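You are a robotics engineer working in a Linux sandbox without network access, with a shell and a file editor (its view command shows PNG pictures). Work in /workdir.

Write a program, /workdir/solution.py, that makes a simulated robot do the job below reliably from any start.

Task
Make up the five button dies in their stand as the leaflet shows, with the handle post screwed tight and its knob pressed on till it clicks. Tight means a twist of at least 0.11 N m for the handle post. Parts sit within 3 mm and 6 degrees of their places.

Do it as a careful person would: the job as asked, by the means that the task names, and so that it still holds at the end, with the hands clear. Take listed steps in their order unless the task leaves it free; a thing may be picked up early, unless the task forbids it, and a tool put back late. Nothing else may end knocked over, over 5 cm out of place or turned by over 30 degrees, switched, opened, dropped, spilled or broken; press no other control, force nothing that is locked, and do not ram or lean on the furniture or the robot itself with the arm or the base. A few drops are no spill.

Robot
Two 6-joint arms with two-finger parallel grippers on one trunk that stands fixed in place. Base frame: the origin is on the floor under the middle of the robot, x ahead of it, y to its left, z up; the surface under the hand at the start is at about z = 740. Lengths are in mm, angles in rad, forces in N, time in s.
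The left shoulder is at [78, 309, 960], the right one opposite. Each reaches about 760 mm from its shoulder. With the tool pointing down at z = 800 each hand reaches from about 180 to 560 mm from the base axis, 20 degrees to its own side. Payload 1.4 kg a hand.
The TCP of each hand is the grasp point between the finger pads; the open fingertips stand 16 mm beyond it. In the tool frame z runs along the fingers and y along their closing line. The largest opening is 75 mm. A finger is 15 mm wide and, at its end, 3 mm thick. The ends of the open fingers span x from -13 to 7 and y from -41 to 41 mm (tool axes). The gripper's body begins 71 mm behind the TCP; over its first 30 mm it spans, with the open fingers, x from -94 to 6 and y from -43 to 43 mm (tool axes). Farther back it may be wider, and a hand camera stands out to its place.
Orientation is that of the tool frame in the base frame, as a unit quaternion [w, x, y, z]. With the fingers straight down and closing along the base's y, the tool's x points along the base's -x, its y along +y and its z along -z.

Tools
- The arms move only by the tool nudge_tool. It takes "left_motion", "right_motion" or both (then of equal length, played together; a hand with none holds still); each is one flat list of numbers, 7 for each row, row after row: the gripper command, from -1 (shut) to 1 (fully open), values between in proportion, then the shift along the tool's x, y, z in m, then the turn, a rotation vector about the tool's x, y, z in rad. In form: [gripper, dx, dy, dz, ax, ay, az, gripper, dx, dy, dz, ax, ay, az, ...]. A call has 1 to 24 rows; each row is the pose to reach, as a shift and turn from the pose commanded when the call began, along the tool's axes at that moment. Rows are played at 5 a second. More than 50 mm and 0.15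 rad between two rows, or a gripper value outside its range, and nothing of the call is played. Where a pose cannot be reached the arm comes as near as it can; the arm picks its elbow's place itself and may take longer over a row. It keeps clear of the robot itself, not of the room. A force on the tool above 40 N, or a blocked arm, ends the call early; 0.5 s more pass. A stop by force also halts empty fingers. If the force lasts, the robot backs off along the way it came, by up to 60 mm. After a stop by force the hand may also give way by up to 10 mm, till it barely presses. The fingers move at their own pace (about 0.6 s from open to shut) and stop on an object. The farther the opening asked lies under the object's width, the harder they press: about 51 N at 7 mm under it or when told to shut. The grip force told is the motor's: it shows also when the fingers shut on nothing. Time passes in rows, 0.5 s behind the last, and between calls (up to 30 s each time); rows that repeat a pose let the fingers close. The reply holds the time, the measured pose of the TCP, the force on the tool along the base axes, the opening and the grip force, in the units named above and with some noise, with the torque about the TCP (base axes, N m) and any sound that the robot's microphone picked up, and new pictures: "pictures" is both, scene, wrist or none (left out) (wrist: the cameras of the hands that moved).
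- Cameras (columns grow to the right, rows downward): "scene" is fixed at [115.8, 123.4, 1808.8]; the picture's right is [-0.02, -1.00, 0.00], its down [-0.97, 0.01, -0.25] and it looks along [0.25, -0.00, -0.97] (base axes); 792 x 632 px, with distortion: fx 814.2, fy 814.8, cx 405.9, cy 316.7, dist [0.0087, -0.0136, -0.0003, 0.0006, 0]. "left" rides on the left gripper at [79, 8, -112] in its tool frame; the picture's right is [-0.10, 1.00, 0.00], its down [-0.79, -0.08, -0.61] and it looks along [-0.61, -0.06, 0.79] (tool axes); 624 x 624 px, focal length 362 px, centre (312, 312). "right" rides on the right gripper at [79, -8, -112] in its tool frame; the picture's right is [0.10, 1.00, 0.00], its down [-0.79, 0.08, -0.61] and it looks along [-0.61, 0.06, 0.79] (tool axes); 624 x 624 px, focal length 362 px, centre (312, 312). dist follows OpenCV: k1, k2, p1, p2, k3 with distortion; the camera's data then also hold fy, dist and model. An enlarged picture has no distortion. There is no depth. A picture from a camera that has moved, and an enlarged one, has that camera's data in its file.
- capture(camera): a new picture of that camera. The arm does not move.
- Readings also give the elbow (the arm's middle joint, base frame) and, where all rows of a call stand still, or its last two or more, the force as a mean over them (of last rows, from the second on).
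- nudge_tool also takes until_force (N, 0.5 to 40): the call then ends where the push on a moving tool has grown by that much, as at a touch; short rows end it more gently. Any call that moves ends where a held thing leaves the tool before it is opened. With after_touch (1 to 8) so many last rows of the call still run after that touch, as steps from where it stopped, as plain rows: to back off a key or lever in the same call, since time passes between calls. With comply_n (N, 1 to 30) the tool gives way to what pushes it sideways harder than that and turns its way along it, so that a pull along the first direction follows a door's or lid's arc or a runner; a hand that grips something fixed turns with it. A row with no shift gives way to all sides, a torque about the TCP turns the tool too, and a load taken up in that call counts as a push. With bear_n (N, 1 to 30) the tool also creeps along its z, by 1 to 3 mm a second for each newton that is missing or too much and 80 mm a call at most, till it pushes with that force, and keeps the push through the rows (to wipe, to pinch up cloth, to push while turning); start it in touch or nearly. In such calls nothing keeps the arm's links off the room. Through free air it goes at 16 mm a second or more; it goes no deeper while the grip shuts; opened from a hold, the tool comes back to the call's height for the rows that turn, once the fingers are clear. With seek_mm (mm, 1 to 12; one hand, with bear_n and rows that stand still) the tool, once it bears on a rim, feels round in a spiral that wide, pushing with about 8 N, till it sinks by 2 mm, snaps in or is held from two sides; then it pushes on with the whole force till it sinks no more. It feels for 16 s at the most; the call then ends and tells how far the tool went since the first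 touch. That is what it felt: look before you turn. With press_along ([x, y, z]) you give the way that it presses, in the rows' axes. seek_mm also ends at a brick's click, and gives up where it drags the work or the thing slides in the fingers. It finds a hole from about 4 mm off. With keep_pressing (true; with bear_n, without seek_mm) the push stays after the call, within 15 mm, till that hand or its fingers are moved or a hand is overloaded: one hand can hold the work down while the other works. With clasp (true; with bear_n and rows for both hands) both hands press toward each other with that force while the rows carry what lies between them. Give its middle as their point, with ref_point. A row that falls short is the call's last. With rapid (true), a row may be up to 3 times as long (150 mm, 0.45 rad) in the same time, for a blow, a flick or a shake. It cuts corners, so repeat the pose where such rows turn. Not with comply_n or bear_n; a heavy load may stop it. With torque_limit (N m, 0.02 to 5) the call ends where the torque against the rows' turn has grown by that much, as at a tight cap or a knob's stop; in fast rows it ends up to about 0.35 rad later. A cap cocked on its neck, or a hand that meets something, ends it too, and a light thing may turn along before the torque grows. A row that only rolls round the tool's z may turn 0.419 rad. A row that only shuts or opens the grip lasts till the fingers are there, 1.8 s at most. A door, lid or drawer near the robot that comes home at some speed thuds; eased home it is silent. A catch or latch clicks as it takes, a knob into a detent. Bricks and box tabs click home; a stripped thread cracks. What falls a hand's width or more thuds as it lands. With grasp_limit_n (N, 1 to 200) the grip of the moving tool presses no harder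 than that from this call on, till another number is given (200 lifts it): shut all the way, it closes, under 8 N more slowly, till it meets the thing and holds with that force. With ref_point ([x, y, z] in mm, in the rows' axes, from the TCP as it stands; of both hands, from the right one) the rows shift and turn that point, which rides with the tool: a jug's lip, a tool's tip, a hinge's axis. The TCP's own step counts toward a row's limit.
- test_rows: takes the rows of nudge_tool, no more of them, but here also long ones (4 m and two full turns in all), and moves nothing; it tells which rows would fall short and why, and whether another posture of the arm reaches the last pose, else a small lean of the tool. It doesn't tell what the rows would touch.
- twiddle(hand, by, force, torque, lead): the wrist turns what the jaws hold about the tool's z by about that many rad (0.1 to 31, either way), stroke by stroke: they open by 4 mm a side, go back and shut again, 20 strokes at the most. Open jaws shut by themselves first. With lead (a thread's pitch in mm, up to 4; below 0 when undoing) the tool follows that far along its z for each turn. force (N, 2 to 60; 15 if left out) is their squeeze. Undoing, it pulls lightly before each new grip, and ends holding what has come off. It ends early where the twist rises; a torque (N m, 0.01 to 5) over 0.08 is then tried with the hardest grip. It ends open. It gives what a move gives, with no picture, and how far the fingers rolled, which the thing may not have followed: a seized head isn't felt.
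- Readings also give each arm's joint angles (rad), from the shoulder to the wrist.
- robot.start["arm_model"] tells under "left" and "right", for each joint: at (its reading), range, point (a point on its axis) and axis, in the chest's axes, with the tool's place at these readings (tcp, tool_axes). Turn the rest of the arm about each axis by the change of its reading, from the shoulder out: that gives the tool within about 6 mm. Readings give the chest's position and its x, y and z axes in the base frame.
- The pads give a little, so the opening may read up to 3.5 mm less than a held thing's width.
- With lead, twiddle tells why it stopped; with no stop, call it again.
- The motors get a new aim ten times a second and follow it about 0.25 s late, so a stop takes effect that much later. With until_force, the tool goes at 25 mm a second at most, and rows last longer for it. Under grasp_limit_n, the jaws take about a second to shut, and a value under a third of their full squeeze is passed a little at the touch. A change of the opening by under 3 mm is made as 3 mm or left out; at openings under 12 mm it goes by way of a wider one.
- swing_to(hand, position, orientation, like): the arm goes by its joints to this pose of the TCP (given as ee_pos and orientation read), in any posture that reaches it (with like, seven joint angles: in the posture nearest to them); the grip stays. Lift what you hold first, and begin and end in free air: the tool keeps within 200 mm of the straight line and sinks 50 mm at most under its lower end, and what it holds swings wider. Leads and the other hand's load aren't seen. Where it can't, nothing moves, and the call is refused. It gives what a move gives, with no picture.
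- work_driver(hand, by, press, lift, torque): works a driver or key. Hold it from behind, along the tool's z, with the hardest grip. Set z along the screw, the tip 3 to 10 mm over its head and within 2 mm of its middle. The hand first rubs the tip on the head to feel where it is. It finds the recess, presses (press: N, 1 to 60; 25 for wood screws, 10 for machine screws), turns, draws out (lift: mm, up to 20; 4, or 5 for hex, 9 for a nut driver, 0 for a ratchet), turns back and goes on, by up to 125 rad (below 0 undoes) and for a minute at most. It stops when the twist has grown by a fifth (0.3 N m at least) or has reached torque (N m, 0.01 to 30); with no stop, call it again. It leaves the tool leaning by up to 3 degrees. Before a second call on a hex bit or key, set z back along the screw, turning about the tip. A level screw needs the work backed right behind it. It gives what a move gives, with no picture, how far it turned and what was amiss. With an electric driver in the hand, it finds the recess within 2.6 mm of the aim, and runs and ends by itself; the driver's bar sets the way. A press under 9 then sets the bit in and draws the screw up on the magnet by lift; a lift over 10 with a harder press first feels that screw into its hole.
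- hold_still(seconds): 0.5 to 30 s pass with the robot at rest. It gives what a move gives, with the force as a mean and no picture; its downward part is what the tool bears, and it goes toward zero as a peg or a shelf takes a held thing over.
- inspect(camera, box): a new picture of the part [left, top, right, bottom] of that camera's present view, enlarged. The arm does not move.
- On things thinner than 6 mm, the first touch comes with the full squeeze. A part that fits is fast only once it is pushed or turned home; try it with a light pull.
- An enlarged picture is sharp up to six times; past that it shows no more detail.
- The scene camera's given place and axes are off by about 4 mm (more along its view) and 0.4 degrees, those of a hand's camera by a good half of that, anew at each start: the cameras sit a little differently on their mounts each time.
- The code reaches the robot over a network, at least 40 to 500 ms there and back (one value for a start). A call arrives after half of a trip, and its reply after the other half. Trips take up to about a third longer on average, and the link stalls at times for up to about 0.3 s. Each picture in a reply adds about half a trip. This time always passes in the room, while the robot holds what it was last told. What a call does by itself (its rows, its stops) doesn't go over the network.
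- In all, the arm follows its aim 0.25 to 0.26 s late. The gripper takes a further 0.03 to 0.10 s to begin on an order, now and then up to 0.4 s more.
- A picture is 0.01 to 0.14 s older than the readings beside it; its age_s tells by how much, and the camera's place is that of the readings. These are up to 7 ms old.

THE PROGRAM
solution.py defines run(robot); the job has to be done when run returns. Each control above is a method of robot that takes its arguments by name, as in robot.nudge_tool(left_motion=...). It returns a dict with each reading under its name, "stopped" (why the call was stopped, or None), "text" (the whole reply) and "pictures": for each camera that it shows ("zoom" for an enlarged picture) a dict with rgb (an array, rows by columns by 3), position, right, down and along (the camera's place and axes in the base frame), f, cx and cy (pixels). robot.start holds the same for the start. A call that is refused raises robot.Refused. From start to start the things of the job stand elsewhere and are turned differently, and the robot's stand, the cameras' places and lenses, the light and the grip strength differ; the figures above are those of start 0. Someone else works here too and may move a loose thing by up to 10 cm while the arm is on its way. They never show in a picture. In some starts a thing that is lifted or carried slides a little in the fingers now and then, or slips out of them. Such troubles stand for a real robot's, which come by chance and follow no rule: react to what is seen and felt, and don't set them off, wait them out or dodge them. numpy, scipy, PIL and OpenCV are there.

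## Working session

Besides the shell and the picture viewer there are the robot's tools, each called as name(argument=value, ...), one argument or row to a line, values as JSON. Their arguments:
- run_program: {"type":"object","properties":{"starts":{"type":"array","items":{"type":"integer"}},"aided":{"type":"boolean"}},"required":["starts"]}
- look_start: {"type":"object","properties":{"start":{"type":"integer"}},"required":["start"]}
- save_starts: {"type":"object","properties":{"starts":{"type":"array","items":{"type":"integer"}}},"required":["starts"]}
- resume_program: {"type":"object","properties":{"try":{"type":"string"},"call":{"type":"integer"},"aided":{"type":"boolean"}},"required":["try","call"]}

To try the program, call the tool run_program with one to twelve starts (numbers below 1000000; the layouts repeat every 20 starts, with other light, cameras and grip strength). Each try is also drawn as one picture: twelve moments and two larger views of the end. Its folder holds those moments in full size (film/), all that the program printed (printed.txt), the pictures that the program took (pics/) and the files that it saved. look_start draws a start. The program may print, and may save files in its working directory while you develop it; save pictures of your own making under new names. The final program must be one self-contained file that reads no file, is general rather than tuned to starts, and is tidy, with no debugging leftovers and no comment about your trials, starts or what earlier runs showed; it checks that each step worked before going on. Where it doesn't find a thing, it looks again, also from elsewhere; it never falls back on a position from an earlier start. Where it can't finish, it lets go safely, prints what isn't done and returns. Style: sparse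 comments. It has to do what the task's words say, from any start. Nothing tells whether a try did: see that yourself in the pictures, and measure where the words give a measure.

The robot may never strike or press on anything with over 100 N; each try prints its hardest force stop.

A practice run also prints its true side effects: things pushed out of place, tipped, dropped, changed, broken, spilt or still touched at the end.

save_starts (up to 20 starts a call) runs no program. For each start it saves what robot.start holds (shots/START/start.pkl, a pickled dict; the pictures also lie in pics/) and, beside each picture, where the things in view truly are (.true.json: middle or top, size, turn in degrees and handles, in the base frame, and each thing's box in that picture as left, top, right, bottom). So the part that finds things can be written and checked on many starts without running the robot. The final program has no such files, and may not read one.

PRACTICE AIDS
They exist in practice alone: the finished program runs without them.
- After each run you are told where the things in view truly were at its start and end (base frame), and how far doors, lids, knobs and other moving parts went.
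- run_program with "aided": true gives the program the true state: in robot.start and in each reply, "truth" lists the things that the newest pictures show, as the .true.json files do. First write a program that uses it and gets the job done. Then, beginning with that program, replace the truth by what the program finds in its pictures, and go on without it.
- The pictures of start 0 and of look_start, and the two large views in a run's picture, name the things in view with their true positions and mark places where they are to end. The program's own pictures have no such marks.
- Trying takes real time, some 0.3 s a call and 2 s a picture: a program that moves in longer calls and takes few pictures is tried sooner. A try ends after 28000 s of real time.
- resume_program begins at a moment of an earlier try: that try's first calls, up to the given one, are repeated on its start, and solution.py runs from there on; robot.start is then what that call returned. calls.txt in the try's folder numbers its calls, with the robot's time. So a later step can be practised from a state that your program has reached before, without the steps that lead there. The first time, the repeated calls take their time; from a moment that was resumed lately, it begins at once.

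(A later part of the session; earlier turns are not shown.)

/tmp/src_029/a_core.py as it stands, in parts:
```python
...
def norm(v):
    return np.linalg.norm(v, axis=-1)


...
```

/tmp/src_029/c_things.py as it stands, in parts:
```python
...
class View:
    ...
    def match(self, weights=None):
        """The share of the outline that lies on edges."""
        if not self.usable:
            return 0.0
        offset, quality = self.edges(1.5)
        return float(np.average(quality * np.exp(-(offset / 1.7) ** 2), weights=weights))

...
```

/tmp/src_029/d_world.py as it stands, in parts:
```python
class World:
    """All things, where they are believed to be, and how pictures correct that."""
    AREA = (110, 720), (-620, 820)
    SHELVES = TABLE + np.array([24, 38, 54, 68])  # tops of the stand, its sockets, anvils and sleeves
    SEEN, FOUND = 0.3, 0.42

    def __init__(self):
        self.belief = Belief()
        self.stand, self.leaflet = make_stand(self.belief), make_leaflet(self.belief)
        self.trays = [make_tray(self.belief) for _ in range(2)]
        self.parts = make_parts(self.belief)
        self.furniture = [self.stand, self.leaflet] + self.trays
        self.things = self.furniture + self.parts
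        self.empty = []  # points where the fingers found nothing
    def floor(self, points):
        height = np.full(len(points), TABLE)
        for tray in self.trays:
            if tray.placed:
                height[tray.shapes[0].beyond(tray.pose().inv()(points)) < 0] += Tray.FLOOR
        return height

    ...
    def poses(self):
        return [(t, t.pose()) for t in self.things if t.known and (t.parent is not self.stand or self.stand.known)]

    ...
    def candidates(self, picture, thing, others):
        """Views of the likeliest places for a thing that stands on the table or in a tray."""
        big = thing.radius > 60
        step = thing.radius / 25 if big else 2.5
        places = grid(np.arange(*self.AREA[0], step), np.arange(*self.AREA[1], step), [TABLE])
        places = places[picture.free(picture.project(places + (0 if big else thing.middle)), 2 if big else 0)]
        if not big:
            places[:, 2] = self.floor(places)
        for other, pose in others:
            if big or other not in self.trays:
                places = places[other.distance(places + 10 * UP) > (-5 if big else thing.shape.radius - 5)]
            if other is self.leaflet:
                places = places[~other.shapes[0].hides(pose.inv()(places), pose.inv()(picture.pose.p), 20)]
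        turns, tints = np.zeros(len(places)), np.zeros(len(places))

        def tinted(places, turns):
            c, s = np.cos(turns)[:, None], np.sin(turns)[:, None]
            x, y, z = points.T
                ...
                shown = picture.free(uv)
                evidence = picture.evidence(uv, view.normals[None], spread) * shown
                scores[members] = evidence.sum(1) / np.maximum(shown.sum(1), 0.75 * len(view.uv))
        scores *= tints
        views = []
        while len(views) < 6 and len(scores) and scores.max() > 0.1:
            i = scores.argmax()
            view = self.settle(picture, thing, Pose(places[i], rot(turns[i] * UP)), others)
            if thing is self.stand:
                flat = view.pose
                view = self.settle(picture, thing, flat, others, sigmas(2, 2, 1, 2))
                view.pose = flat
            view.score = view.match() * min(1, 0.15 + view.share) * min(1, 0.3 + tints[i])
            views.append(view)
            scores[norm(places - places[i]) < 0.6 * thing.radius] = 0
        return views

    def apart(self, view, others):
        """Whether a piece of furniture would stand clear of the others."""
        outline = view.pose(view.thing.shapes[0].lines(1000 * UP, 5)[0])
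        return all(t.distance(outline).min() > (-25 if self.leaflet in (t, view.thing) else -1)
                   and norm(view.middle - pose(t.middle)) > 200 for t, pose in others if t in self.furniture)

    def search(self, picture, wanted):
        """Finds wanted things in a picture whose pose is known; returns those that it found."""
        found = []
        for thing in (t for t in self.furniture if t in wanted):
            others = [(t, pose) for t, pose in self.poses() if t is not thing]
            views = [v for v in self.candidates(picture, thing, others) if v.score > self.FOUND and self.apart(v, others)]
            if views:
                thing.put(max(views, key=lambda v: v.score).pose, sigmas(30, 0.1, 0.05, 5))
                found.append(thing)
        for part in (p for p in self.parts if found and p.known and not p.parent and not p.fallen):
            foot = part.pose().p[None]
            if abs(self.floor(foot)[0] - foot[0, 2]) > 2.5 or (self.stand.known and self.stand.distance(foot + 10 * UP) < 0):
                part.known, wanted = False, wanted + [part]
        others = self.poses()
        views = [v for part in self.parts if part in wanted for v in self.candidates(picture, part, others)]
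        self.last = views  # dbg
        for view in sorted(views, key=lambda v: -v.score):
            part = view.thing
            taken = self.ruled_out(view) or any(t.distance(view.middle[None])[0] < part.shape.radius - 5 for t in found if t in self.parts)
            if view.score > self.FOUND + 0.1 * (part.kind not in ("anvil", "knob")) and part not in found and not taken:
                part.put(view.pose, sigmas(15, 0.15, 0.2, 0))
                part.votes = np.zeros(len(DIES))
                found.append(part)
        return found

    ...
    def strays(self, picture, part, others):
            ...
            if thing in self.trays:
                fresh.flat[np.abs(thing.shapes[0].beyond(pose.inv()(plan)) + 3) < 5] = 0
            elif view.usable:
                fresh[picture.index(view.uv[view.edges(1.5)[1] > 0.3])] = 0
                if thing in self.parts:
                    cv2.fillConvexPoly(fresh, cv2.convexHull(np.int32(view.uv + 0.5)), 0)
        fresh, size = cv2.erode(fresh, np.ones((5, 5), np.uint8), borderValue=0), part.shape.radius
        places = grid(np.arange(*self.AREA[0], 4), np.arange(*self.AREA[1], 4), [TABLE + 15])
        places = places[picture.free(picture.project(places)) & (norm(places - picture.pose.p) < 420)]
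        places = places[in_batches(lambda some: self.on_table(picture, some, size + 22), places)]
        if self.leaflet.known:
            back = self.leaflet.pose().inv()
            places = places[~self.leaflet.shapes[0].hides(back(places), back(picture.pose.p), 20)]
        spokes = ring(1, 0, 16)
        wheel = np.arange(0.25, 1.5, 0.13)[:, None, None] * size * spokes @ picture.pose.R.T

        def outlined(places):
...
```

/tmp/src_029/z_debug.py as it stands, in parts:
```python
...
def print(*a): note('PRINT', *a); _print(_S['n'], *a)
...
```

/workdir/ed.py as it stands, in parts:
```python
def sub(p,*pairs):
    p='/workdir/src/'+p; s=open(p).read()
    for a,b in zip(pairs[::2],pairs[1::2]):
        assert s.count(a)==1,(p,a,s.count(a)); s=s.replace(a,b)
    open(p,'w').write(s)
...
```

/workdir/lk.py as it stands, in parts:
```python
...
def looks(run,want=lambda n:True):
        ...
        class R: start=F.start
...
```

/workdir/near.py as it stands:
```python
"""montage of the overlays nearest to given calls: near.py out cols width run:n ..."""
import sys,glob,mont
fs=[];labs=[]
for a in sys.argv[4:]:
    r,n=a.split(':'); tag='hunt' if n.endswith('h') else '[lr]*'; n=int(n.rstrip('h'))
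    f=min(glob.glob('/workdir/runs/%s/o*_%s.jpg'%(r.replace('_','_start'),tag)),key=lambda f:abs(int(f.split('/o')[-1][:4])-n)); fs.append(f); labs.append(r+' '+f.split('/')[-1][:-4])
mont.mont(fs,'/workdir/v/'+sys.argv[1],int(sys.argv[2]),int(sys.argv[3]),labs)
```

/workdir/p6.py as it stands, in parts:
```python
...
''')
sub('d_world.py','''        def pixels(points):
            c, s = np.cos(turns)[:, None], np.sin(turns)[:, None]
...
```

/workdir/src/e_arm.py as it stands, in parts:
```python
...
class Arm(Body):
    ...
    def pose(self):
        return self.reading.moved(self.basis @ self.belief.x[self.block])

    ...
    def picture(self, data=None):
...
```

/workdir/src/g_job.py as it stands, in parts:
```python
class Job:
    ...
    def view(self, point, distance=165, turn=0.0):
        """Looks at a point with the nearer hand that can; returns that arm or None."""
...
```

View /workdir/v/b1.jpg

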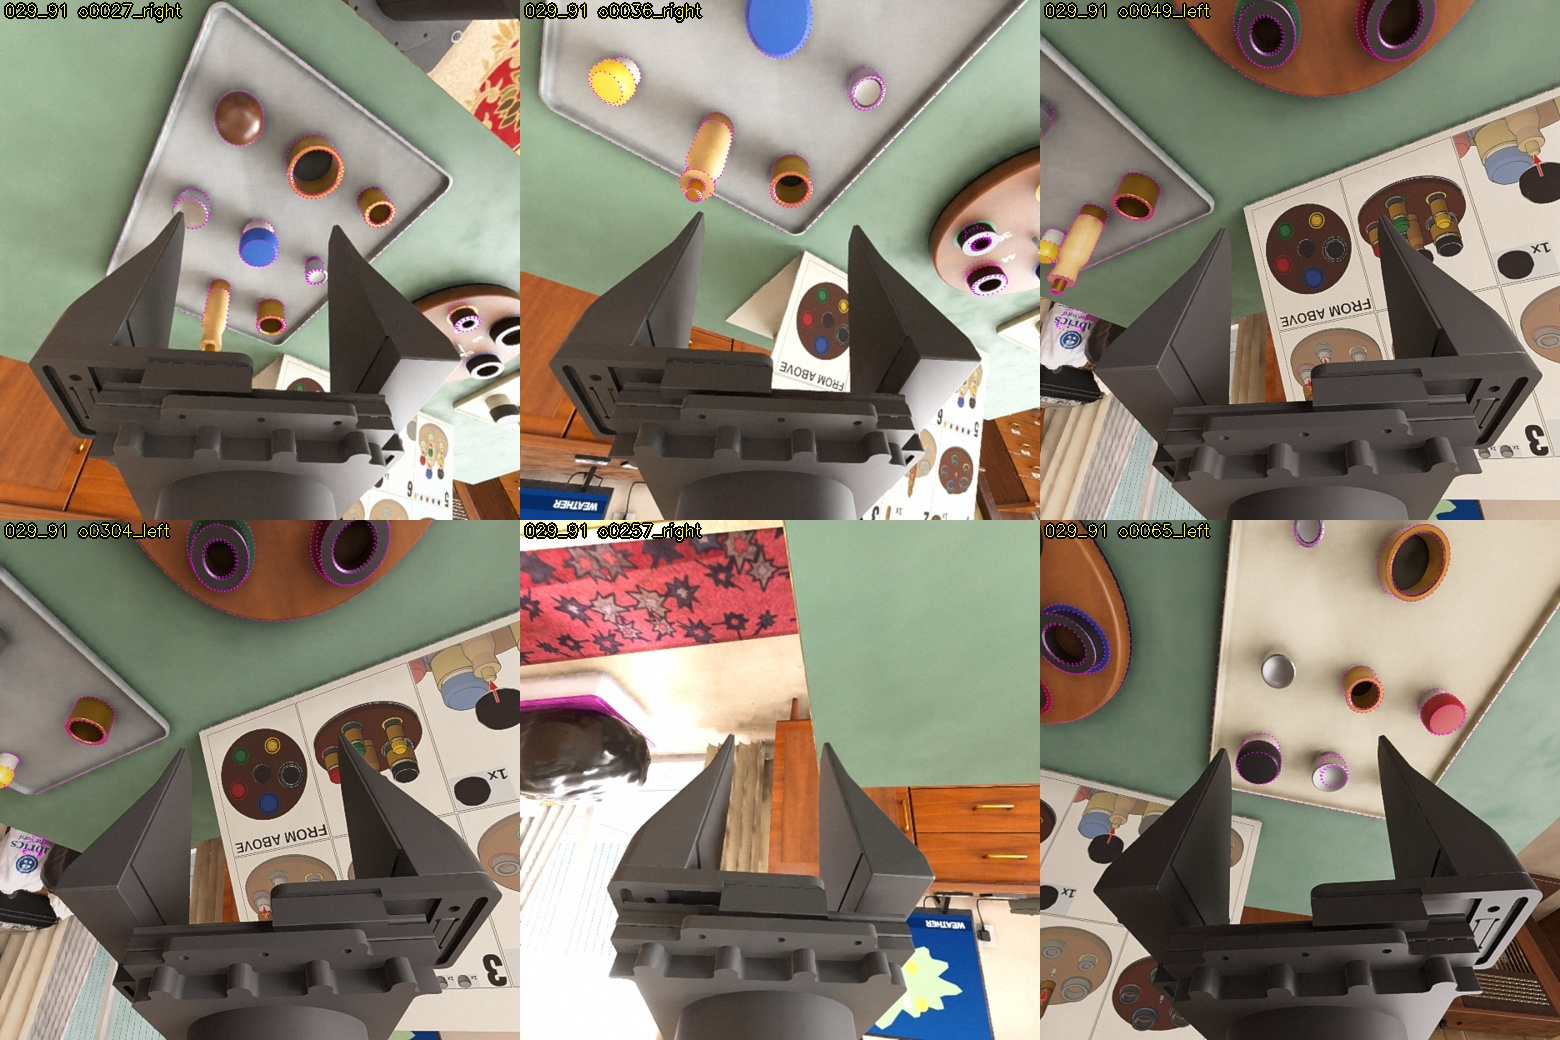

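```bash
cd /workdir && python3 - <<'E'
from ed import *
sub('d_world.py','''        if not big:
            places[:, 2] = self.floor(places)
''','''        if not big:
            places = places[norm(places - picture.pose.p) < self.SIGHT]
            places[:, 2] = self.floor(places)
''','''(norm(places - picture.pose.p) < 420)]''','''(norm(places - picture.pose.p) < self.SIGHT)]''',
'''    SEEN, FOUND = 0.3, 0.42
''','''    SIGHT = 420  # the farthest at which a hand's camera tells a part
    SEEN, FOUND = 0.3, 0.42
''')
E
for s in 62 25; do awk '$1<=110' runs/029_start$s/notes.txt | cut -c1-150 | grep " look " | head -40; echo; done
```

```text
   0 look scene stand:70 leaflet:26 tray:86
   0 look fingers fingers:90 [0.7 2.3 0.2] [-0.1  0.1 -0.1]
   0 look fingers fingers:92 [-3.1  0.1  0.1] [-0.1 -0.1  0. ]
  21 look left stand:85 +s2:88 +a2:65 +p0:71 [ 4.6 -2.5  1.8] [ 4.5  3.3 -1.5]
  24 look left stand:87/0.1 tray:89 a2:70 p0:76/0.5 +s3:81 +s1:79 +p3:78 +p2:81 +a0:71 +a4:62 [ -4.2 -15.9   2.6] [-2.6  1.8 -0.1]
  27 look left tray:91/0.5 a0:68 a2:62/0.5 s3:68 p0:72 p2:70 p3:81 [-2.4  0.8  1.6] [-0.5  0.1 -0.1]
  31 look left stand:87/0.3 tray:91 a0:70 a2:72 a4:50 s1:81 s3:70 p2:86 p3:77 [ 0.1 -2.  -0. ] [-0.3  0.3 -0.1]
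  34 look left tray:91 a0:74 a2:70 a4:58/0.5 s1:77 s3:73 p0:78 p2:78 [ 0.8 -0.9  0.1] [-0.4  0.2  0.2]
  37 look left stand:90/0.1 tray:92/0.5 a0:62 a2:67 s3:74 p0:67 p2:76 p3:82 [-0.6  0.4  0.3] [ 0.4  0.1 -0.1]
  40 look left tray:92/0.5 a0:75 s3:78 p0:73 p2:71 p3:75 [-1.2  0.1 -0.9] [-0.2  0.1  0.1]
  44 look left stand:83 +a3:69 +s4:88/0.5 [2.1 0.7 0.1] [-0.  -0.4  0.2]
  47 look left stand:84/0.4 a3:68 s4:95/0.2 +p1:82 +a1:62/0.6 [ 1.2  1.7 -0.7] [0.2 0.  0.2]
  50 look left s2:88 [-0.9  0.5 -1.2] [ 0.3  0.2 -0.2]
  53 look left stand:83 tray:78/0.2 a2:67 a3:64 a4:60 p0:75 [ 1.8 -1.4 -0.1] [ 0.1 -0.2 -0.1]
  56 look left stand:83 tray:88/0.1 a2:65 p0:79 [-0.5  0.9  0.5] [0.2 0.1 0.1]
  59 look left stand:87/0.1 p0:86/0.2 [-1.4 -0.8 -0.5] [ 0.3 -0.1 -0. ]
  63 look left stand:87/0.4 tray:90/0.4 a0:71 a2:73 a4:58 s1:74 s3:73 p2:78 p3:64/0.2 [-0.4 -0.5 -0.4] [-0.  0.  0.]
  66 look left stand:85/0.2 tray:95/0.5 a0:69 a2:69 s1:86/0.1 s3:80 p0:74 p2:79 p3:81 [ 0.2 -0.3  0.8] [ 0.   0.1 -0.1]
  69 look left tray:73/0.3 a0:66 p0:56 p3:72 [-1.  -0.6 -0.2] [ 0.2  0.1 -0.3]
  73 look left tray:96/0.3 a0:74 a2:68/0.2 s1:78 s3:82 p2:76 p3:72 [ 0.6 -0.7 -0.4] [-0.4 -0.2 -0. ]
  76 look left tray:91/0.4 a0:70 s3:80 p0:75 p2:63 p3:73 [ 0.7 -1.2 -0.3] [-0.2 -0.   0. ]
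  79 look left tray:77/0.3 a0:73/0.4 p3:69 [-1.5 -0.1 -0.8] [ 0.1  0.  -0.4]
  85 look right stand:65/0.3 a3:47 s2:78 s4:76 p1:73 +s0:71 [-12.   -2.1  -0.5] [ 2.3 -2.3  0.1]
  88 look right stand:62 a2:48 a3:47 s2:78 p1:67/0.5 [ 4.7 -3.4  2.9] [-0.8 -0.4  0. ]
  91 look right s2:70 [ 1.6 -2.  -3.7] [ 0.  -0.3 -0. ]
  94 look right stand:96/0.0 a1:57/0.4 a3:56 s0:76 s4:86/0.3 p1:77 +knob:87 [ 2.6 -3.   0.9] [ 0.2 -0.6  0.1]
  97 look right a1:56 a3:58 s0:71/0.4 s2:85/0.3 s4:83/0.6 p1:70 +p4:72 +post:70 [ 0.5 -1.5 -1.9] [ 0.1 -0.2 -0.1]
 100 look right post:72 s2:73 p4:68 [ 0.5 -1.4 -2.9] [ 0.3  0.  -0.2]
 103 look right post:78/0.2 a1:62 s0:95/0.1 p1:64/0.2 p4:69 knob:90 [-0.3 -3.9 -0.6] [-1.  -0.6 -0.1]
 106 look right post:80/0.4 a1:61 p4:76 [ 0.3 -0.5 -0.2] [ 0.   0.  -0.1]
 109 look right p4:73/0.5 [-0.3  0.1 -1.1] [-0.1  0.1  0. ]

   0 look scene tray:91
   0 look scene stand:73
   0 look fingers fingers:95 [2.  1.7 0.9] [ 0.   0.  -0.1]
   0 look fingers fingers:88 [ 0.7 -0.3  1. ] [-0.1  0.1  0. ]
  18 look scene leaflet:41/0.6
  23 look left stand:84 +p4:88 +p1:87 +a3:65 [ 6.3 -5.2  1.2] [ 1.1 -0.2  0.9]
  27 look left tray:96/0.5 +s3:48 +p2:75 +p0:72 +a0:71 +p3:77 +a2:67/0.4 [-0.9 -2.7  3. ] [-1.6  0.5 -0.4]
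  30 look left tray:89 a0:72/0.3 a2:70 s3:79 p0:82 p2:79 p3:72 +s1:82 +a4:59 [-0.3 -2.8  0.2] [-0.1  0.3  0. ]
  34 look left tray:93 a0:74 a2:73 a4:63 s1:82 s3:79 p0:84/0.2 p2:82 p3:77 [ 0.  -0.5  0.3] [-0.1 -0.  -0. ]
  37 look left tray:92/0.5 a0:76 a2:78 s1:79 s3:79 p0:81 p2:77 [ 0.2 -0.1 -0.4] [-0.1  0.1  0.1]
  40 look left tray:93/0.4 a0:68 a2:73 s3:83 p0:65 p2:74 p3:76 [ 0.5 -0.4  0.5] [ 0.1  0.1 -0. ]
  43 look left tray:94/0.5 a0:71 s3:87/0.5 p0:77 p2:74 p3:77 [-0.5  0.3 -0.1] [-0.2  0.1  0.1]
  47 look left stand:84 a3:70 p1:89/0.3 +s4:88/0.5 [-0.2 -0.1 -0.9] [-0.  -0.3 -0.1]
  50 look left stand:83/0.6 a3:64 s4:96/0.1 p1:84 p4:85/0.2 +a1:64 [ 0.4 -0.5 -0.7] [ 0.3 -0.4  0.3]
  53 look left stand:96/0.0 +s2:83 [-0.7  0.8 -0.5] [ 0.2  0.1 -0. ]
  56 look left stand:86/0.5 a2:69 a3:64 a4:69 p0:81 [ 2.4 -1.6 -0.2] [ 0.  -0.3  0. ]
  59 look left stand:84 tray:95/0.2 a2:66 p0:79 [-0.4  0.2  0.6] [0.2 0.1 0. ]
  62 look left stand:88/0.1 p0:89/0.2 [-0.3  0.1  0.3] [ 0.2 -0.  -0. ]
  66 look left stand:91/0.1 tray:96/0.3 a0:67 a2:73 a4:59 s1:81 s3:82 p2:80 [ 0.2 -1.1  0.3] [0.3 0.  0.2]
  69 look left stand:90/0.1 tray:95/0.5 a0:73 a2:68 s1:77/0.5 s3:82 p0:78 p2:77 [-0.2  0.2  0.6] [ 0.1 -0.1 -0.1]
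  72 look left tray:89/0.3 a0:65 p0:65 p3:77 [-0.1 -0.4  0.7] [-0.2  0.3 -0.1]
  76 look left tray:94/0.3 a0:77 a2:65/0.3 s1:78 s3:83 p2:77 p3:76 [-0.3  0.2 -1.3] [-0.3 -0.2  0. ]
  79 look left tray:94/0.4 a0:69 s3:81 p0:79 p2:71 p3:78 [ 0.4  0.2 -1.4] [0.1 0.1 0.1]
  82 look left tray:94/0.3 a0:73/0.5 p3:74 [-0.2  0.  -0.2] [-0.1  0.1  0.1]
  88 look right stand:68/0.3 a1:60 a3:43 s2:82 s4:77 p1:79 +s0:64 [  0.9 -13.5  -0. ] [-0.2  1.4 -1.3]
  91 look right stand:68 a3:59 s2:80 p1:80/0.4 p4:71 +post:63 [ 2.2  4.1 -0.1] [ 0.5 -0.4 -0.1]
  94 look right stand:83/0.1 s2:70 [1.1 1.6 1.1] [0.5 0.  0.7]
  97 look right stand:75/0.1 post:79/0.3 a1:52 a3:63/0.4 s0:80 s4:82 p1:80 p4:82/0.3 +knob:89 [ 3.6 -1.5  0.2] [ 0.7 -0.7 -0.5]
 100 look right stand:76/0.0 post:78/0.5 a1:61 a3:65 s0:87/0.1 s2:82 p1:75 p4:71 [1.7 0.1 0.1] [0.3 0.1 0.1]
 103 look right post:78 s2:78/0.5 p4:74/0.5 [ 1.   0.2 -1.9] [ 0.4  0.2 -0.3]
 106 look right a1:62 p4:73 knob:90 [ 2.2 -1.   0.7] [-0.4 -0.8 -0.1]
 109 look right a1:59 p4:76 [0.  1.1 0.1] [ 0.1 -0.  -0.2]
```

```bash
cd /workdir && python3 near.py b2.jpg 3 520 029_62:85 029_62:94 029_62:97 029_25:97 029_25:100 029_25:182; cat > x9.py <<'E'
import lk,numpy as np,cv2,sys
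from lk import m
for run in sys.argv[1:]:
  for n,job,arm,pic in lk.looks(run,lambda n:80<n<190):
    if arm.side!='right': continue
    w=job.world; t=[t for t in w.trays if not t.known] or w.trays[1:]; t=t[0]
    t.known=False
    others=[(a,p) for a,p in w.poses() if a is not t]
    vs=w.candidates(pic,t,others)
    print(run,n,[(round(v.score,2),round(v.match(),2),round(v.share,2),v.pose.p[:2].round().tolist(),round(float(np.degrees(np.arctan2(v.pose.R[1,0],v.pose.R[0,0]))))) for v in vs[:3]])
E
python3 build.py && python3 x9.py 029_start62 029_start25; sed -n 95,127p src/b_shapes.py
```

```text
2047 lines
029_start62 85 [(np.float64(0.26), 0.63, np.float64(0.34), [322.0, -166.0], -3), (np.float64(0.07), 0.12, np.float64(0.65), [360.0, 2.0], -11)]
029_start62 88 [(np.float64(0.29), 0.51, np.float64(0.44), [362.0, -167.0], -3), (np.float64(0.0), 0.0, np.float64(0.13), [438.0, 230.0], 6), (np.float64(0.04), 0.11, np.float64(0.33), [473.0, 41.0], 32)]
029_start62 91 [(np.float64(0.11), 0.15, np.float64(0.79), [595.0, -91.0], 8), (np.float64(0.01), 0.03, np.float64(0.48), [484.0, 76.0], 43), (np.float64(0.03), 0.06, np.float64(0.62), [709.0, -39.0], 35)]
029_start62 94 [(np.float64(0.32), 0.45, np.float64(0.56), [333.0, -166.0], -3), (np.float64(0.2), 0.43, np.float64(0.37), [204.0, -159.0], -3), (np.float64(0.27), 0.79, np.float64(0.22), [447.0, -172.0], -3)]
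029_start62 97 [(np.float64(0.17), 0.21, np.float64(0.67), [420.0, -170.0], -2), (np.float64(0.13), 0.24, np.float64(0.4), [305.0, -164.0], -3)]
029_start62 100 [(np.float64(0.12), 0.23, np.float64(0.59), [598.0, -89.0], -8)]
029_start62 103 [(np.float64(0.05), 0.1, np.float64(0.41), [332.0, -544.0], 0), (np.float64(0.31), 0.56, np.float64(0.55), [339.0, -290.0], 0), (np.float64(0.17), 0.54, np.float64(0.25), [198.0, -541.0], -4)]
029_start62 106 [(np.float64(0.02), 0.04, np.float64(0.49), [456.0, -542.0], 2), (np.float64(0.04), 0.08, np.float64(0.52), [352.0, -385.0], -27), (np.float64(0.12), 0.23, np.float64(0.57), [483.0, -429.0], -3)]
029_start62 109 [(np.float64(0.19), 0.34, np.float64(0.54), [601.0, -518.0], 8), (np.float64(0.06), 0.11, np.float64(0.59), [719.0, -564.0], -21), (np.float64(0.04), 0.07, np.float64(0.67), [556.0, -377.0], 13)]
029_start62 169 [(np.float64(0.25), 0.51, np.float64(0.54), [306.0, 12.0], 0)]
029_start62 172 [(np.float64(0.1), 0.12, np.float64(0.72), [357.0, -19.0], -6), (np.float64(0.16), 0.29, np.float64(0.4), [347.0, -163.0], -2)]
029_start62 175 [(np.float64(0.0), 0.0, np.float64(0.13), [453.0, 230.0], -21), (np.float64(0.04), 0.08, np.float64(0.59), [481.0, 37.0], 31), (np.float64(0.11), 0.35, np.float64(0.26), [228.0, 233.0], -19)]
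029_start62 179 [(np.float64(0.38), 0.47, np.float64(0.66), [344.0, -167.0], -3), (np.float64(0.12), 0.21, np.float64(0.47), [217.0, -161.0], -1)]
029_start62 182 [(np.float64(0.19), 0.27, np.float64(0.55), [350.0, -166.0], -2), (np.float64(0.12), 0.23, np.float64(0.46), [500.0, -172.0], -3)]
029_start62 185 [(np.float64(0.09), 0.14, np.float64(0.65), [507.0, -161.0], 5), (np.float64(0.16), 0.33, np.float64(0.4), [348.0, -167.0], -5), (np.float64(0.08), 0.31, np.float64(0.19), [604.0, -85.0], -4)]
029_start62 188 [(np.float64(0.22), 0.68, np.float64(0.25), [343.0, -177.0], -3), (np.float64(0.04), 0.08, np.float64(0.59), [328.0, -385.0], -5)]
029_start25 88 [(np.float64(0.36), 0.73, np.float64(0.38), [327.0, -142.0], 0), (np.float64(0.18), 0.46, np.float64(0.34), [328.0, 4.0], -1), (np.float64(0.16), 0.43, np.float64(0.31), [203.0, -141.0], 0)]
029_start25 91 [(np.float64(0.23), 0.45, np.float64(0.42), [366.0, -141.0], 0), (np.float64(0.01), 0.05, np.float64(0.14), [424.0, 74.0], -47), (np.float64(0.1), 0.27, np.float64(0.32), [502.0, -140.0], 1)]
029_start25 94 [(np.float64(0.0), 0.0, np.float64(0.12), [435.0, 82.0], 38), (np.float64(0.05), 0.1, np.float64(0.51), [524.0, -5.0], -46)]
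029_start25 97 [(np.float64(0.1), 0.15, np.float64(0.5), [320.0, -150.0], -6), (np.float64(0.16), 0.32, np.float64(0.43), [201.0, -139.0], 0)]
029_start25 100 [(np.float64(0.37), 0.6, np.float64(0.46), [324.0, -142.0], 0), (np.float64(0.14), 0.17, np.float64(0.74), [438.0, -140.0], 1)]
029_start25 103 [(np.float64(0.3), 0.5, np.float64(0.61), [583.0, -143.0], -1)]
029_start25 106 [(np.float64(0.11), 0.24, np.float64(0.36), [329.0, -541.0], 3), (np.float64(0.27), 0.59, np.float64(0.48), [323.0, -290.0], 0), (np.float64(0.14), 0.56, np.float64(0.21), [201.0, -550.0], -4)]
029_start25 109 [(np.float64(0.06), 0.13, np.float64(0.4), [471.0, -540.0], 6), (np.float64(0.05), 0.09, np.float64(0.57), [378.0, -347.0], 44), (np.float64(0.1), 0.3, np.float64(0.32), [298.0, -560.0], 14)]
029_start25 112 [(np.float64(0.07), 0.15, np.float64(0.43), [584.0, -525.0], 5), (np.float64(0.03), 0.07, np.float64(0.5), [718.0, -567.0], -23)]
029_start25 172 [(np.float64(0.27), 0.65, np.float64(0.44), [306.0, 13.0], 0), (np.float64(0.21), 0.61, np.float64(0.27), [258.0, -139.0], 0)]
029_start25 175 [(np.float64(0.26), 0.57, np.float64(0.38), [316.0, -140.0], 0), (np.float64(0.1), 0.24, np.float64(0.41), [320.0, 12.0], 4), (np.float64(0.14), 0.37, np.float64(0.33), [429.0, -141.0], 0)]
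029_start25 178 [(np.float64(0.0), 0.0, np.float64(0.02), [430.0, 230.0], 18), (np.float64(0.0), 0.0, np.float64(0.09), [414.0, 90.0], -36), (np.float64(0.04), 0.11, np.float64(0.36), [520.0, 27.0], 37)]
029_start25 182 [(np.float64(0.56), 0.64, np.float64(0.72), [325.0, -144.0], 0), (np.float64(0.25), 0.55, np.float64(0.3), [189.0, -143.0], 0), (np.float64(0.1), 0.23, np.float64(0.38), [328.0, -287.0], 3)]
029_start25 185 [(np.float64(0.38), 0.51, np.float64(0.69), [326.0, -61.0], -1), (np.float64(0.25), 0.51, np.float64(0.38), [324.0, -190.0], -1), (np.float64(0.13), 0.33, np.float64(0.31), [476.0, -143.0], -1)]
029_start25 189 [(np.float64(0.29), 0.43, np.float64(0.53), [364.0, -140.0], -1), (np.float64(0.03), 0.04, np.float64(0.58), [492.0, -154.0], -6), (np.float64(0.03), 0.05, np.float64(0.44), [357.0, -285.0], 17)]
        points[facing > 0, 2] = 0
        keep = straight & ((facing < 0.05) | (eye[2] > 600))
        return points[keep], tangents[keep]

    def beyond(self, points):
        return outside(*(np.abs(points[:, :2]) - self.HALF).T)

    def distance(self, points):
        return outside(np.abs(self.beyond(points) + 2) - 4, points[:, 2] - self.RIM - 1.5)


class Leaflet(Wire):
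    """A board that leans back from its lower edge."""
    HALF, LENGTH, LEAN = 210.0, 302.0, 30 * DEG
    SLOPE = np.array([np.sin(LEAN), 0, np.cos(LEAN)])
    FACE = np.array([-np.cos(LEAN), 0, np.sin(LEAN)])

    def __init__(self):
        corners = [(0, 1), (0, -1), (1, -1), (1, 1), (0, 1)]
        super().__init__([self.point(up * self.LENGTH, side * self.HALF) for up, side in corners])

    def point(self, up, side):
        return up * self.SLOPE + (0, side, 2)

    def hides(self, points, eye, grow):
        behind, before = -(points @ self.FACE), max(eye @ self.FACE, 1.0)
        hit = points + (eye - points) * (np.maximum(behind, 0) / (np.maximum(behind, 0) + before))[:, None]
        return (behind > 4) & (np.abs(hit[:, 1]) < self.HALF + grow) & (hit @ self.SLOPE < self.LENGTH + grow)

    def distance(self, points):
        return outside(points @ self.FACE, np.abs(points[:, 1]) - self.HALF, points @ self.SLOPE - self.LENGTH)
```

View /workdir/v/b2.jpg

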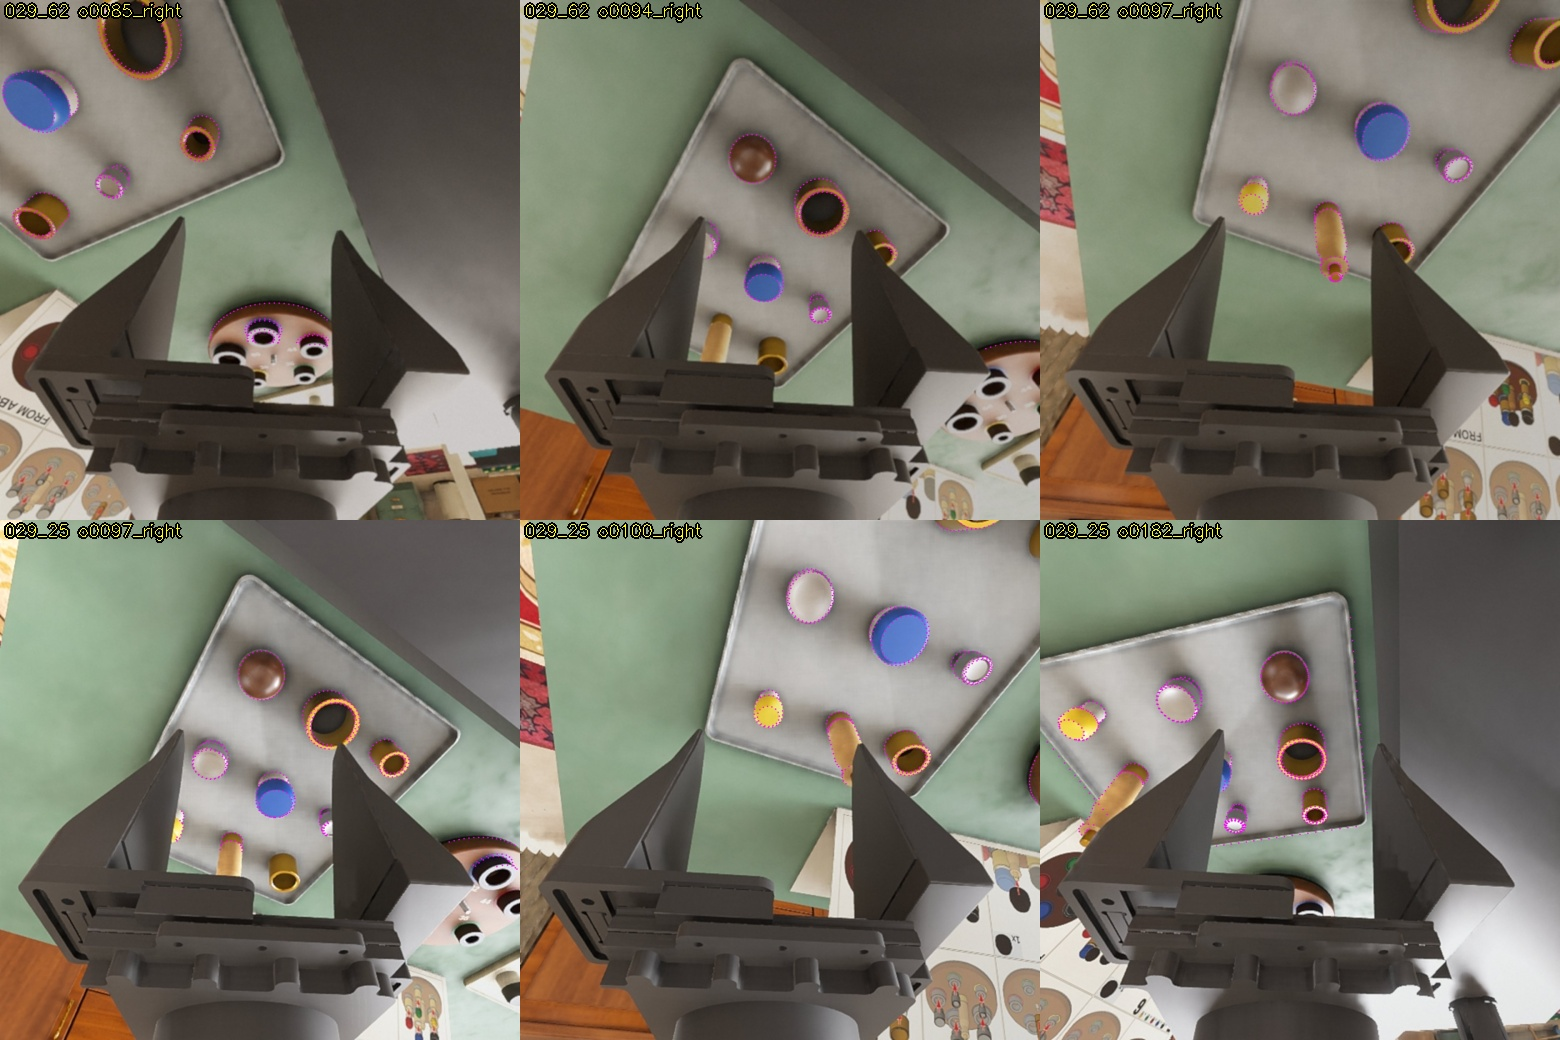

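```bash
cd /workdir && python3 - <<'E'
from ed import *
sub('d_world.py','''            if thing is self.stand:
                flat = view.pose''','''            if big and thing is not self.leaflet:
                flat = view.pose''')
E
sed -i 's/round(v.score,2),round(v.match(),2),round(v.share,2)/round(float(v.score),2),round(v.match(),2),round(float(v.share),2)/' x9.py; python3 build.py && python3 x9.py 029_start62 029_start25; cat t7.py t8.py
```

```text
2047 lines
029_start62 85 [(0.25, 0.54, 0.41, [322.0, -166.0], -3), (0.07, 0.11, 0.65, [360.0, 2.0], -11)]
029_start62 88 [(0.29, 0.51, 0.44, [362.0, -167.0], -3), (0.0, 0.0, 0.13, [438.0, 230.0], 6), (0.07, 0.19, 0.34, [473.0, 41.0], 32)]
029_start62 91 [(0.14, 0.18, 0.79, [595.0, -91.0], 8), (0.02, 0.06, 0.48, [484.0, 76.0], 43), (0.08, 0.14, 0.6, [709.0, -39.0], 35)]
029_start62 94 [(0.6, 0.85, 0.56, [333.0, -166.0], -3), (0.21, 0.44, 0.37, [204.0, -159.0], -3), (0.29, 0.84, 0.23, [447.0, -172.0], -3)]
029_start62 97 [(0.34, 0.42, 0.67, [420.0, -170.0], -2), (0.32, 0.58, 0.4, [305.0, -164.0], -3)]
029_start62 100 [(0.31, 0.61, 0.57, [598.0, -89.0], -8)]
029_start62 103 [(0.06, 0.12, 0.41, [332.0, -544.0], 0), (0.43, 0.94, 0.44, [339.0, -290.0], 0), (0.18, 0.57, 0.25, [198.0, -541.0], -4)]
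029_start62 106 [(0.04, 0.07, 0.49, [456.0, -542.0], 2), (0.05, 0.1, 0.53, [352.0, -385.0], -27), (0.13, 0.25, 0.57, [483.0, -429.0], -3)]
029_start62 109 [(0.18, 0.32, 0.54, [601.0, -518.0], 8), (0.08, 0.15, 0.6, [719.0, -564.0], -21), (0.06, 0.1, 0.66, [556.0, -377.0], 13)]
029_start62 169 [(0.25, 0.51, 0.54, [306.0, 12.0], 0)]
029_start62 172 [(0.12, 0.16, 0.66, [357.0, -19.0], -6), (0.47, 0.86, 0.4, [347.0, -163.0], -2)]
029_start62 175 [(0.0, 0.0, 0.13, [453.0, 230.0], -21), (0.07, 0.12, 0.64, [481.0, 37.0], 31), (0.12, 0.37, 0.28, [228.0, 233.0], -19)]
029_start62 179 [(0.61, 0.81, 0.6, [344.0, -167.0], -3), (0.23, 0.44, 0.39, [217.0, -161.0], -1)]
029_start62 182 [(0.54, 0.82, 0.51, [350.0, -166.0], -2), (0.21, 0.38, 0.47, [500.0, -172.0], -3)]
029_start62 185 [(0.09, 0.14, 0.65, [507.0, -161.0], 5), (0.37, 0.79, 0.39, [348.0, -167.0], -5), (0.08, 0.29, 0.19, [604.0, -85.0], -4)]
029_start62 188 [(0.24, 0.76, 0.24, [343.0, -177.0], -3), (0.06, 0.11, 0.6, [328.0, -385.0], -5)]
029_start25 88 [(0.41, 0.84, 0.38, [327.0, -142.0], 0), (0.22, 0.59, 0.33, [328.0, 4.0], -1), (0.16, 0.42, 0.31, [203.0, -141.0], 0)]
029_start25 91 [(0.24, 0.47, 0.42, [366.0, -141.0], 0), (0.01, 0.06, 0.14, [424.0, 74.0], -47), (0.13, 0.35, 0.33, [502.0, -140.0], 1)]
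029_start25 94 [(0.0, 0.0, 0.12, [435.0, 82.0], 38), (0.05, 0.11, 0.5, [524.0, -5.0], -46)]
029_start25 97 [(0.15, 0.23, 0.49, [320.0, -150.0], -6), (0.22, 0.44, 0.41, [201.0, -139.0], 0)]
029_start25 100 [(0.52, 0.82, 0.48, [324.0, -142.0], 0), (0.3, 0.35, 0.76, [438.0, -140.0], 1)]
029_start25 103 [(0.34, 0.56, 0.61, [583.0, -143.0], -1)]
029_start25 106 [(0.08, 0.18, 0.36, [329.0, -541.0], 3), (0.31, 0.66, 0.5, [323.0, -290.0], 0), (0.16, 0.61, 0.21, [201.0, -550.0], -4)]
029_start25 109 [(0.07, 0.15, 0.42, [471.0, -540.0], 6), (0.07, 0.1, 0.61, [378.0, -347.0], 44), (0.11, 0.34, 0.33, [298.0, -560.0], 14)]
029_start25 112 [(0.09, 0.16, 0.53, [584.0, -525.0], 5), (0.05, 0.1, 0.52, [718.0, -567.0], -23)]
029_start25 172 [(0.27, 0.65, 0.44, [306.0, 13.0], 0), (0.21, 0.61, 0.27, [258.0, -139.0], 0)]
029_start25 175 [(0.25, 0.55, 0.37, [316.0, -140.0], 0), (0.3, 0.77, 0.36, [320.0, 12.0], 4), (0.14, 0.37, 0.33, [429.0, -141.0], 0)]
029_start25 178 [(0.0, 0.0, 0.03, [430.0, 230.0], 18), (0.0, 0.0, 0.09, [414.0, 90.0], -36), (0.08, 0.18, 0.44, [520.0, 27.0], 37)]
029_start25 182 [(0.7, 0.8, 0.72, [325.0, -144.0], 0), (0.25, 0.55, 0.3, [189.0, -143.0], 0), (0.14, 0.31, 0.37, [328.0, -287.0], 3)]
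029_start25 185 [(0.37, 0.51, 0.68, [326.0, -61.0], -1), (0.26, 0.54, 0.37, [324.0, -190.0], -1), (0.14, 0.36, 0.3, [476.0, -143.0], -1)]
029_start25 189 [(0.3, 0.45, 0.53, [364.0, -140.0], -1), (0.12, 0.2, 0.58, [492.0, -154.0], -6), (0.03, 0.06, 0.42, [357.0, -285.0], 17)]
"""scene search on saved starts against the truth: t7.py "range" [out.jpg]"""
import replay,pickle,sys,json,glob,time,numpy as np,cv2
m=replay.load(); from mont import mont
np.set_printoptions(suppress=True,precision=2,linewidth=200)
T={}
for f in glob.glob('/workdir/shots/*/pics/*.true.json'):
    for t in json.load(open(f))['things']: T.setdefault(int(f.split('/')[3])%20,{})[t['name']]=np.array(t['centre'][:2])
def truth(i,thing):
    t=T[i%20]
    return {'stand':[t['die stand']],'tray':[t['small brass sleeve'],t['blue plunger']]}.get(thing.name)
class R: Refused=KeyError
ims=[];labs=[]
for i in eval(sys.argv[1]):
    r=R(); r.start=pickle.load(open(f'/workdir/shots/{i}/start.pkl','rb')); job=m.Job(r); w=job.world; V=[];P=[]
    m.show=lambda tag,pic,views,*a:(V.extend(views),P.append(pic))
    t0=time.time(); job.overview(r.start['pictures']['scene']); s=''
    for v in V:
        t=v.thing; tr=truth(i,t); p=t.pose(); yaw=np.arctan2(p.R[1,0],p.R[0,0])/m.DEG
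        if tr: e=min(m.norm(p.p[:2]-q) for q in tr); s+=' %s m%.2f s%.1f e%.0f%s r%.0f|'%(t.name,v.match(),v.share,e,' WRONG %s'%p.p[:2].round()*bool(e>35),w.room(p(t.shapes[0].lines(1000*m.UP,5)[0]),[(u,u.pose()) for u in w.furniture if u.known and u is not t]))
        else: s+=' leaflet m%.2f s%.1f rel %s yaw %.0f |'%(v.match(),v.share,(p.p[:2]-T[i%20]['die stand']).round(),yaw)
    print(i,(np.array(r.start['pictures']['scene']['position'])/10).round().astype(int),'%.0fs'%(time.time()-t0),s,'MISSING',[t.name for t in job.missing(w.furniture)],flush=True)
    if len(sys.argv)>2:
        im=np.array(r.start['pictures']['scene']['rgb'])[:,:,::-1].astype(np.uint8).copy()
        for v in V:
            for u in v.uv: cv2.circle(im,tuple(np.rint(u*16).astype(int)),30,(255,0,255),-1,cv2.LINE_AA,4)
        ims.append(im); labs.append(str(i))
if ims: mont(ims,'/workdir/v/'+sys.argv[2],4,490,labs)
"""furniture in the hands' start pictures"""
import sys; sys.argv[1:],arg=['[]'],sys.argv[1]
from t7 import *
for i in eval(arg):
    r=R(); r.start=pickle.load(open(f'/workdir/shots/{i}/start.pkl','rb')); job=m.Job(r); w=job.world; s=''
    for arm in job.arms:
        pic=arm.picture(r.start['pictures'][arm.side])
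        for t in (w.stand,w.trays[0],w.leaflet):
            V=sorted(w.candidates(pic,t,[]),key=lambda v:-v.score); tr=truth(i,t)
            for v in V[:2]:
                if v.score>.3: s+=' %s %.2f %s |'%(t.name[:4],v.score,'e%.0f'%min(m.norm(v.pose.p[:2]-q) for q in tr) if tr else (v.pose.p[:2]-T[i%20]['die stand']).round())
        s+='|'
    print(i,s,flush=True)
```

```bash
cd /workdir && python3 - <<'E'
from ed import *
sub('d_world.py','''            views = [v for v in self.candidates(picture, thing, others) if v.score > self.FOUND and self.apart(v, others)]
''','''            least = self.FOUND + 0.08 * (thing in self.trays)
            views = [v for v in self.candidates(picture, thing, others) if v.score > least and self.apart(v, others)]
''')
E
python3 build.py && (python3 t7.py "list(range(0,20))+list(range(40,60))" > /tmp/t7a.txt 2>&1 & python3 t7.py "range(60,100)" > /tmp/t7b.txt 2>&1; wait); cat /tmp/t7a.txt /tmp/t7b.txt | sed 's/ leaflet m[^|]*|//' | awk '/WRONG/ || !/MISSING \[\]/' | cut -c1-190
```

```text
2048 lines
2 [ -4  48 211] 5s  tray m0.83 s0.7 e9 r62| tray m0.90 s0.6 e7 r35| MISSING ['stand']
3 [  5  -8 177] 5s  stand m0.82 s1.0 e2 r104| tray m0.85 s0.5 e5 r81| MISSING ['tray']
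5 [  5  41 178] 7s  stand m0.78 s0.9 e7 r72| tray m0.85 s0.7 e9 r41| MISSING ['tray']
8 [-23  97 228] 7s  tray m0.90 s0.7 e19 r48| tray m0.75 s0.8 e20 r50| MISSING ['stand']
9 [  4   4 180] 6s  stand m0.83 s1.0 e2 r33| tray m0.94 s0.4 e3 r33| MISSING ['tray']
15 [ -4  41 179] 7s  tray m0.87 s0.7 e15 r27| MISSING ['stand', 'tray']
19 [ 10  17 181] 6s  tray m0.92 s0.7 e7 r32| tray m0.86 s0.7 e3 r44| MISSING ['stand']
42 [-68 111 188] 6s  stand m0.75 s0.9 e22 r44| tray m0.86 s0.7 e20 r45| MISSING ['leaflet', 'tray']
43 [  8 -68 114] 6s  tray m0.77 s0.6 e11 r38| MISSING ['stand', 'tray']
45 [ -7 100 114] 11s  stand m0.66 s0.9 e6 r72| tray m0.84 s0.9 e5 r45| MISSING ['tray']
47 [-25 101 216] 6s  tray m0.83 s0.8 e14 r45| tray m0.74 s0.8 e19 r20| MISSING ['stand']
49 [ -4  -6 176] 6s  stand m0.77 s1.0 e2 r34| tray m0.90 s0.5 e2 r32| MISSING ['tray']
52 [-16  60 190] 5s  tray m0.80 s1.0 e17 r22| tray m0.90 s0.6 e10 r36| MISSING ['stand']
53 [  1 -64 190] 7s  tray m0.93 s1.0 e14 r71| tray m0.80 s0.7 e8 r39| MISSING ['stand']
55 [-15  39 213] 7s  stand m0.77 s0.7 e16 r100| tray m0.86 s0.5 e18 r30| MISSING ['tray']
57 [-28 -76 228] 9s  tray m0.88 s0.7 e7 r52| MISSING ['stand', 'tray']
58 [  9  24 180] 4s  tray m0.92 s0.9 e1 r22| tray m0.84 s0.7 e5 r24| MISSING ['stand']
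59 [ -5  50 166] 6s  tray m0.79 s0.6 e12 r42| MISSING ['stand', 'tray']
62 [  5 102 115] 6s  stand m0.69 s1.0 e11 r45| tray m0.86 s1.0 e6 r28| MISSING ['tray']
65 [  1   2 148] 6s  stand m0.80 s1.0 e5 r72| tray m0.87 s0.5 e6 r43| MISSING ['tray']
68 [ 11  37 180] 6s  tray m0.91 s1.0 e4 r46| tray m0.82 s0.5 e3 r55| MISSING ['stand']
69 [  5  15 181] 5s  tray m0.92 s0.5 e5 r33| tray m0.87 s0.5 e5 r48| MISSING ['stand']
70 [ 13  68 163] 6s  tray m0.92 s0.6 e3 r74| tray m0.77 s0.7 e6 r34| MISSING ['stand']
75 [  3  38 181] 5s  stand m0.69 s0.8 e2 r100| tray m0.81 s0.5 e4 r30| MISSING ['tray']
78 [ -9  25 212] 6s  tray m0.87 s0.9 e9 r13| tray m0.86 s0.8 e11 r33| MISSING ['stand']
79 [ -9  36 209] 7s  tray m0.87 s0.7 e10 r25| MISSING ['stand', 'tray']
82 [ -6  49 210] 6s  tray m0.93 s0.6 e5 r34| tray m0.81 s0.6 e7 r62| MISSING ['stand']
83 [-20  41 208] 6s  stand m0.70 s0.8 e7 r64| tray m0.80 s0.6 e9 r35| MISSING ['tray']
89 [  4  27 180] 5s  tray m0.93 s0.6 e4 r36| tray m0.89 s0.5 e10 r44| MISSING ['stand']
91 [-21 -86 133] 11s  tray m0.73 s0.9 e5 r45| MISSING ['stand', 'tray']
95 [  3  39 181] 7s  tray m0.85 s0.7 e12 r30| stand m0.69 s0.8 e9 r101| MISSING ['tray']
97 [ -3 -10 178] 7s  stand m0.82 s1.0 e7 r65| tray m0.84 s0.6 e10 r47| MISSING ['tray']
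98 [-17  23 209] 7s  tray m0.78 s0.6 e5 r18| MISSING ['stand', 'tray']
```

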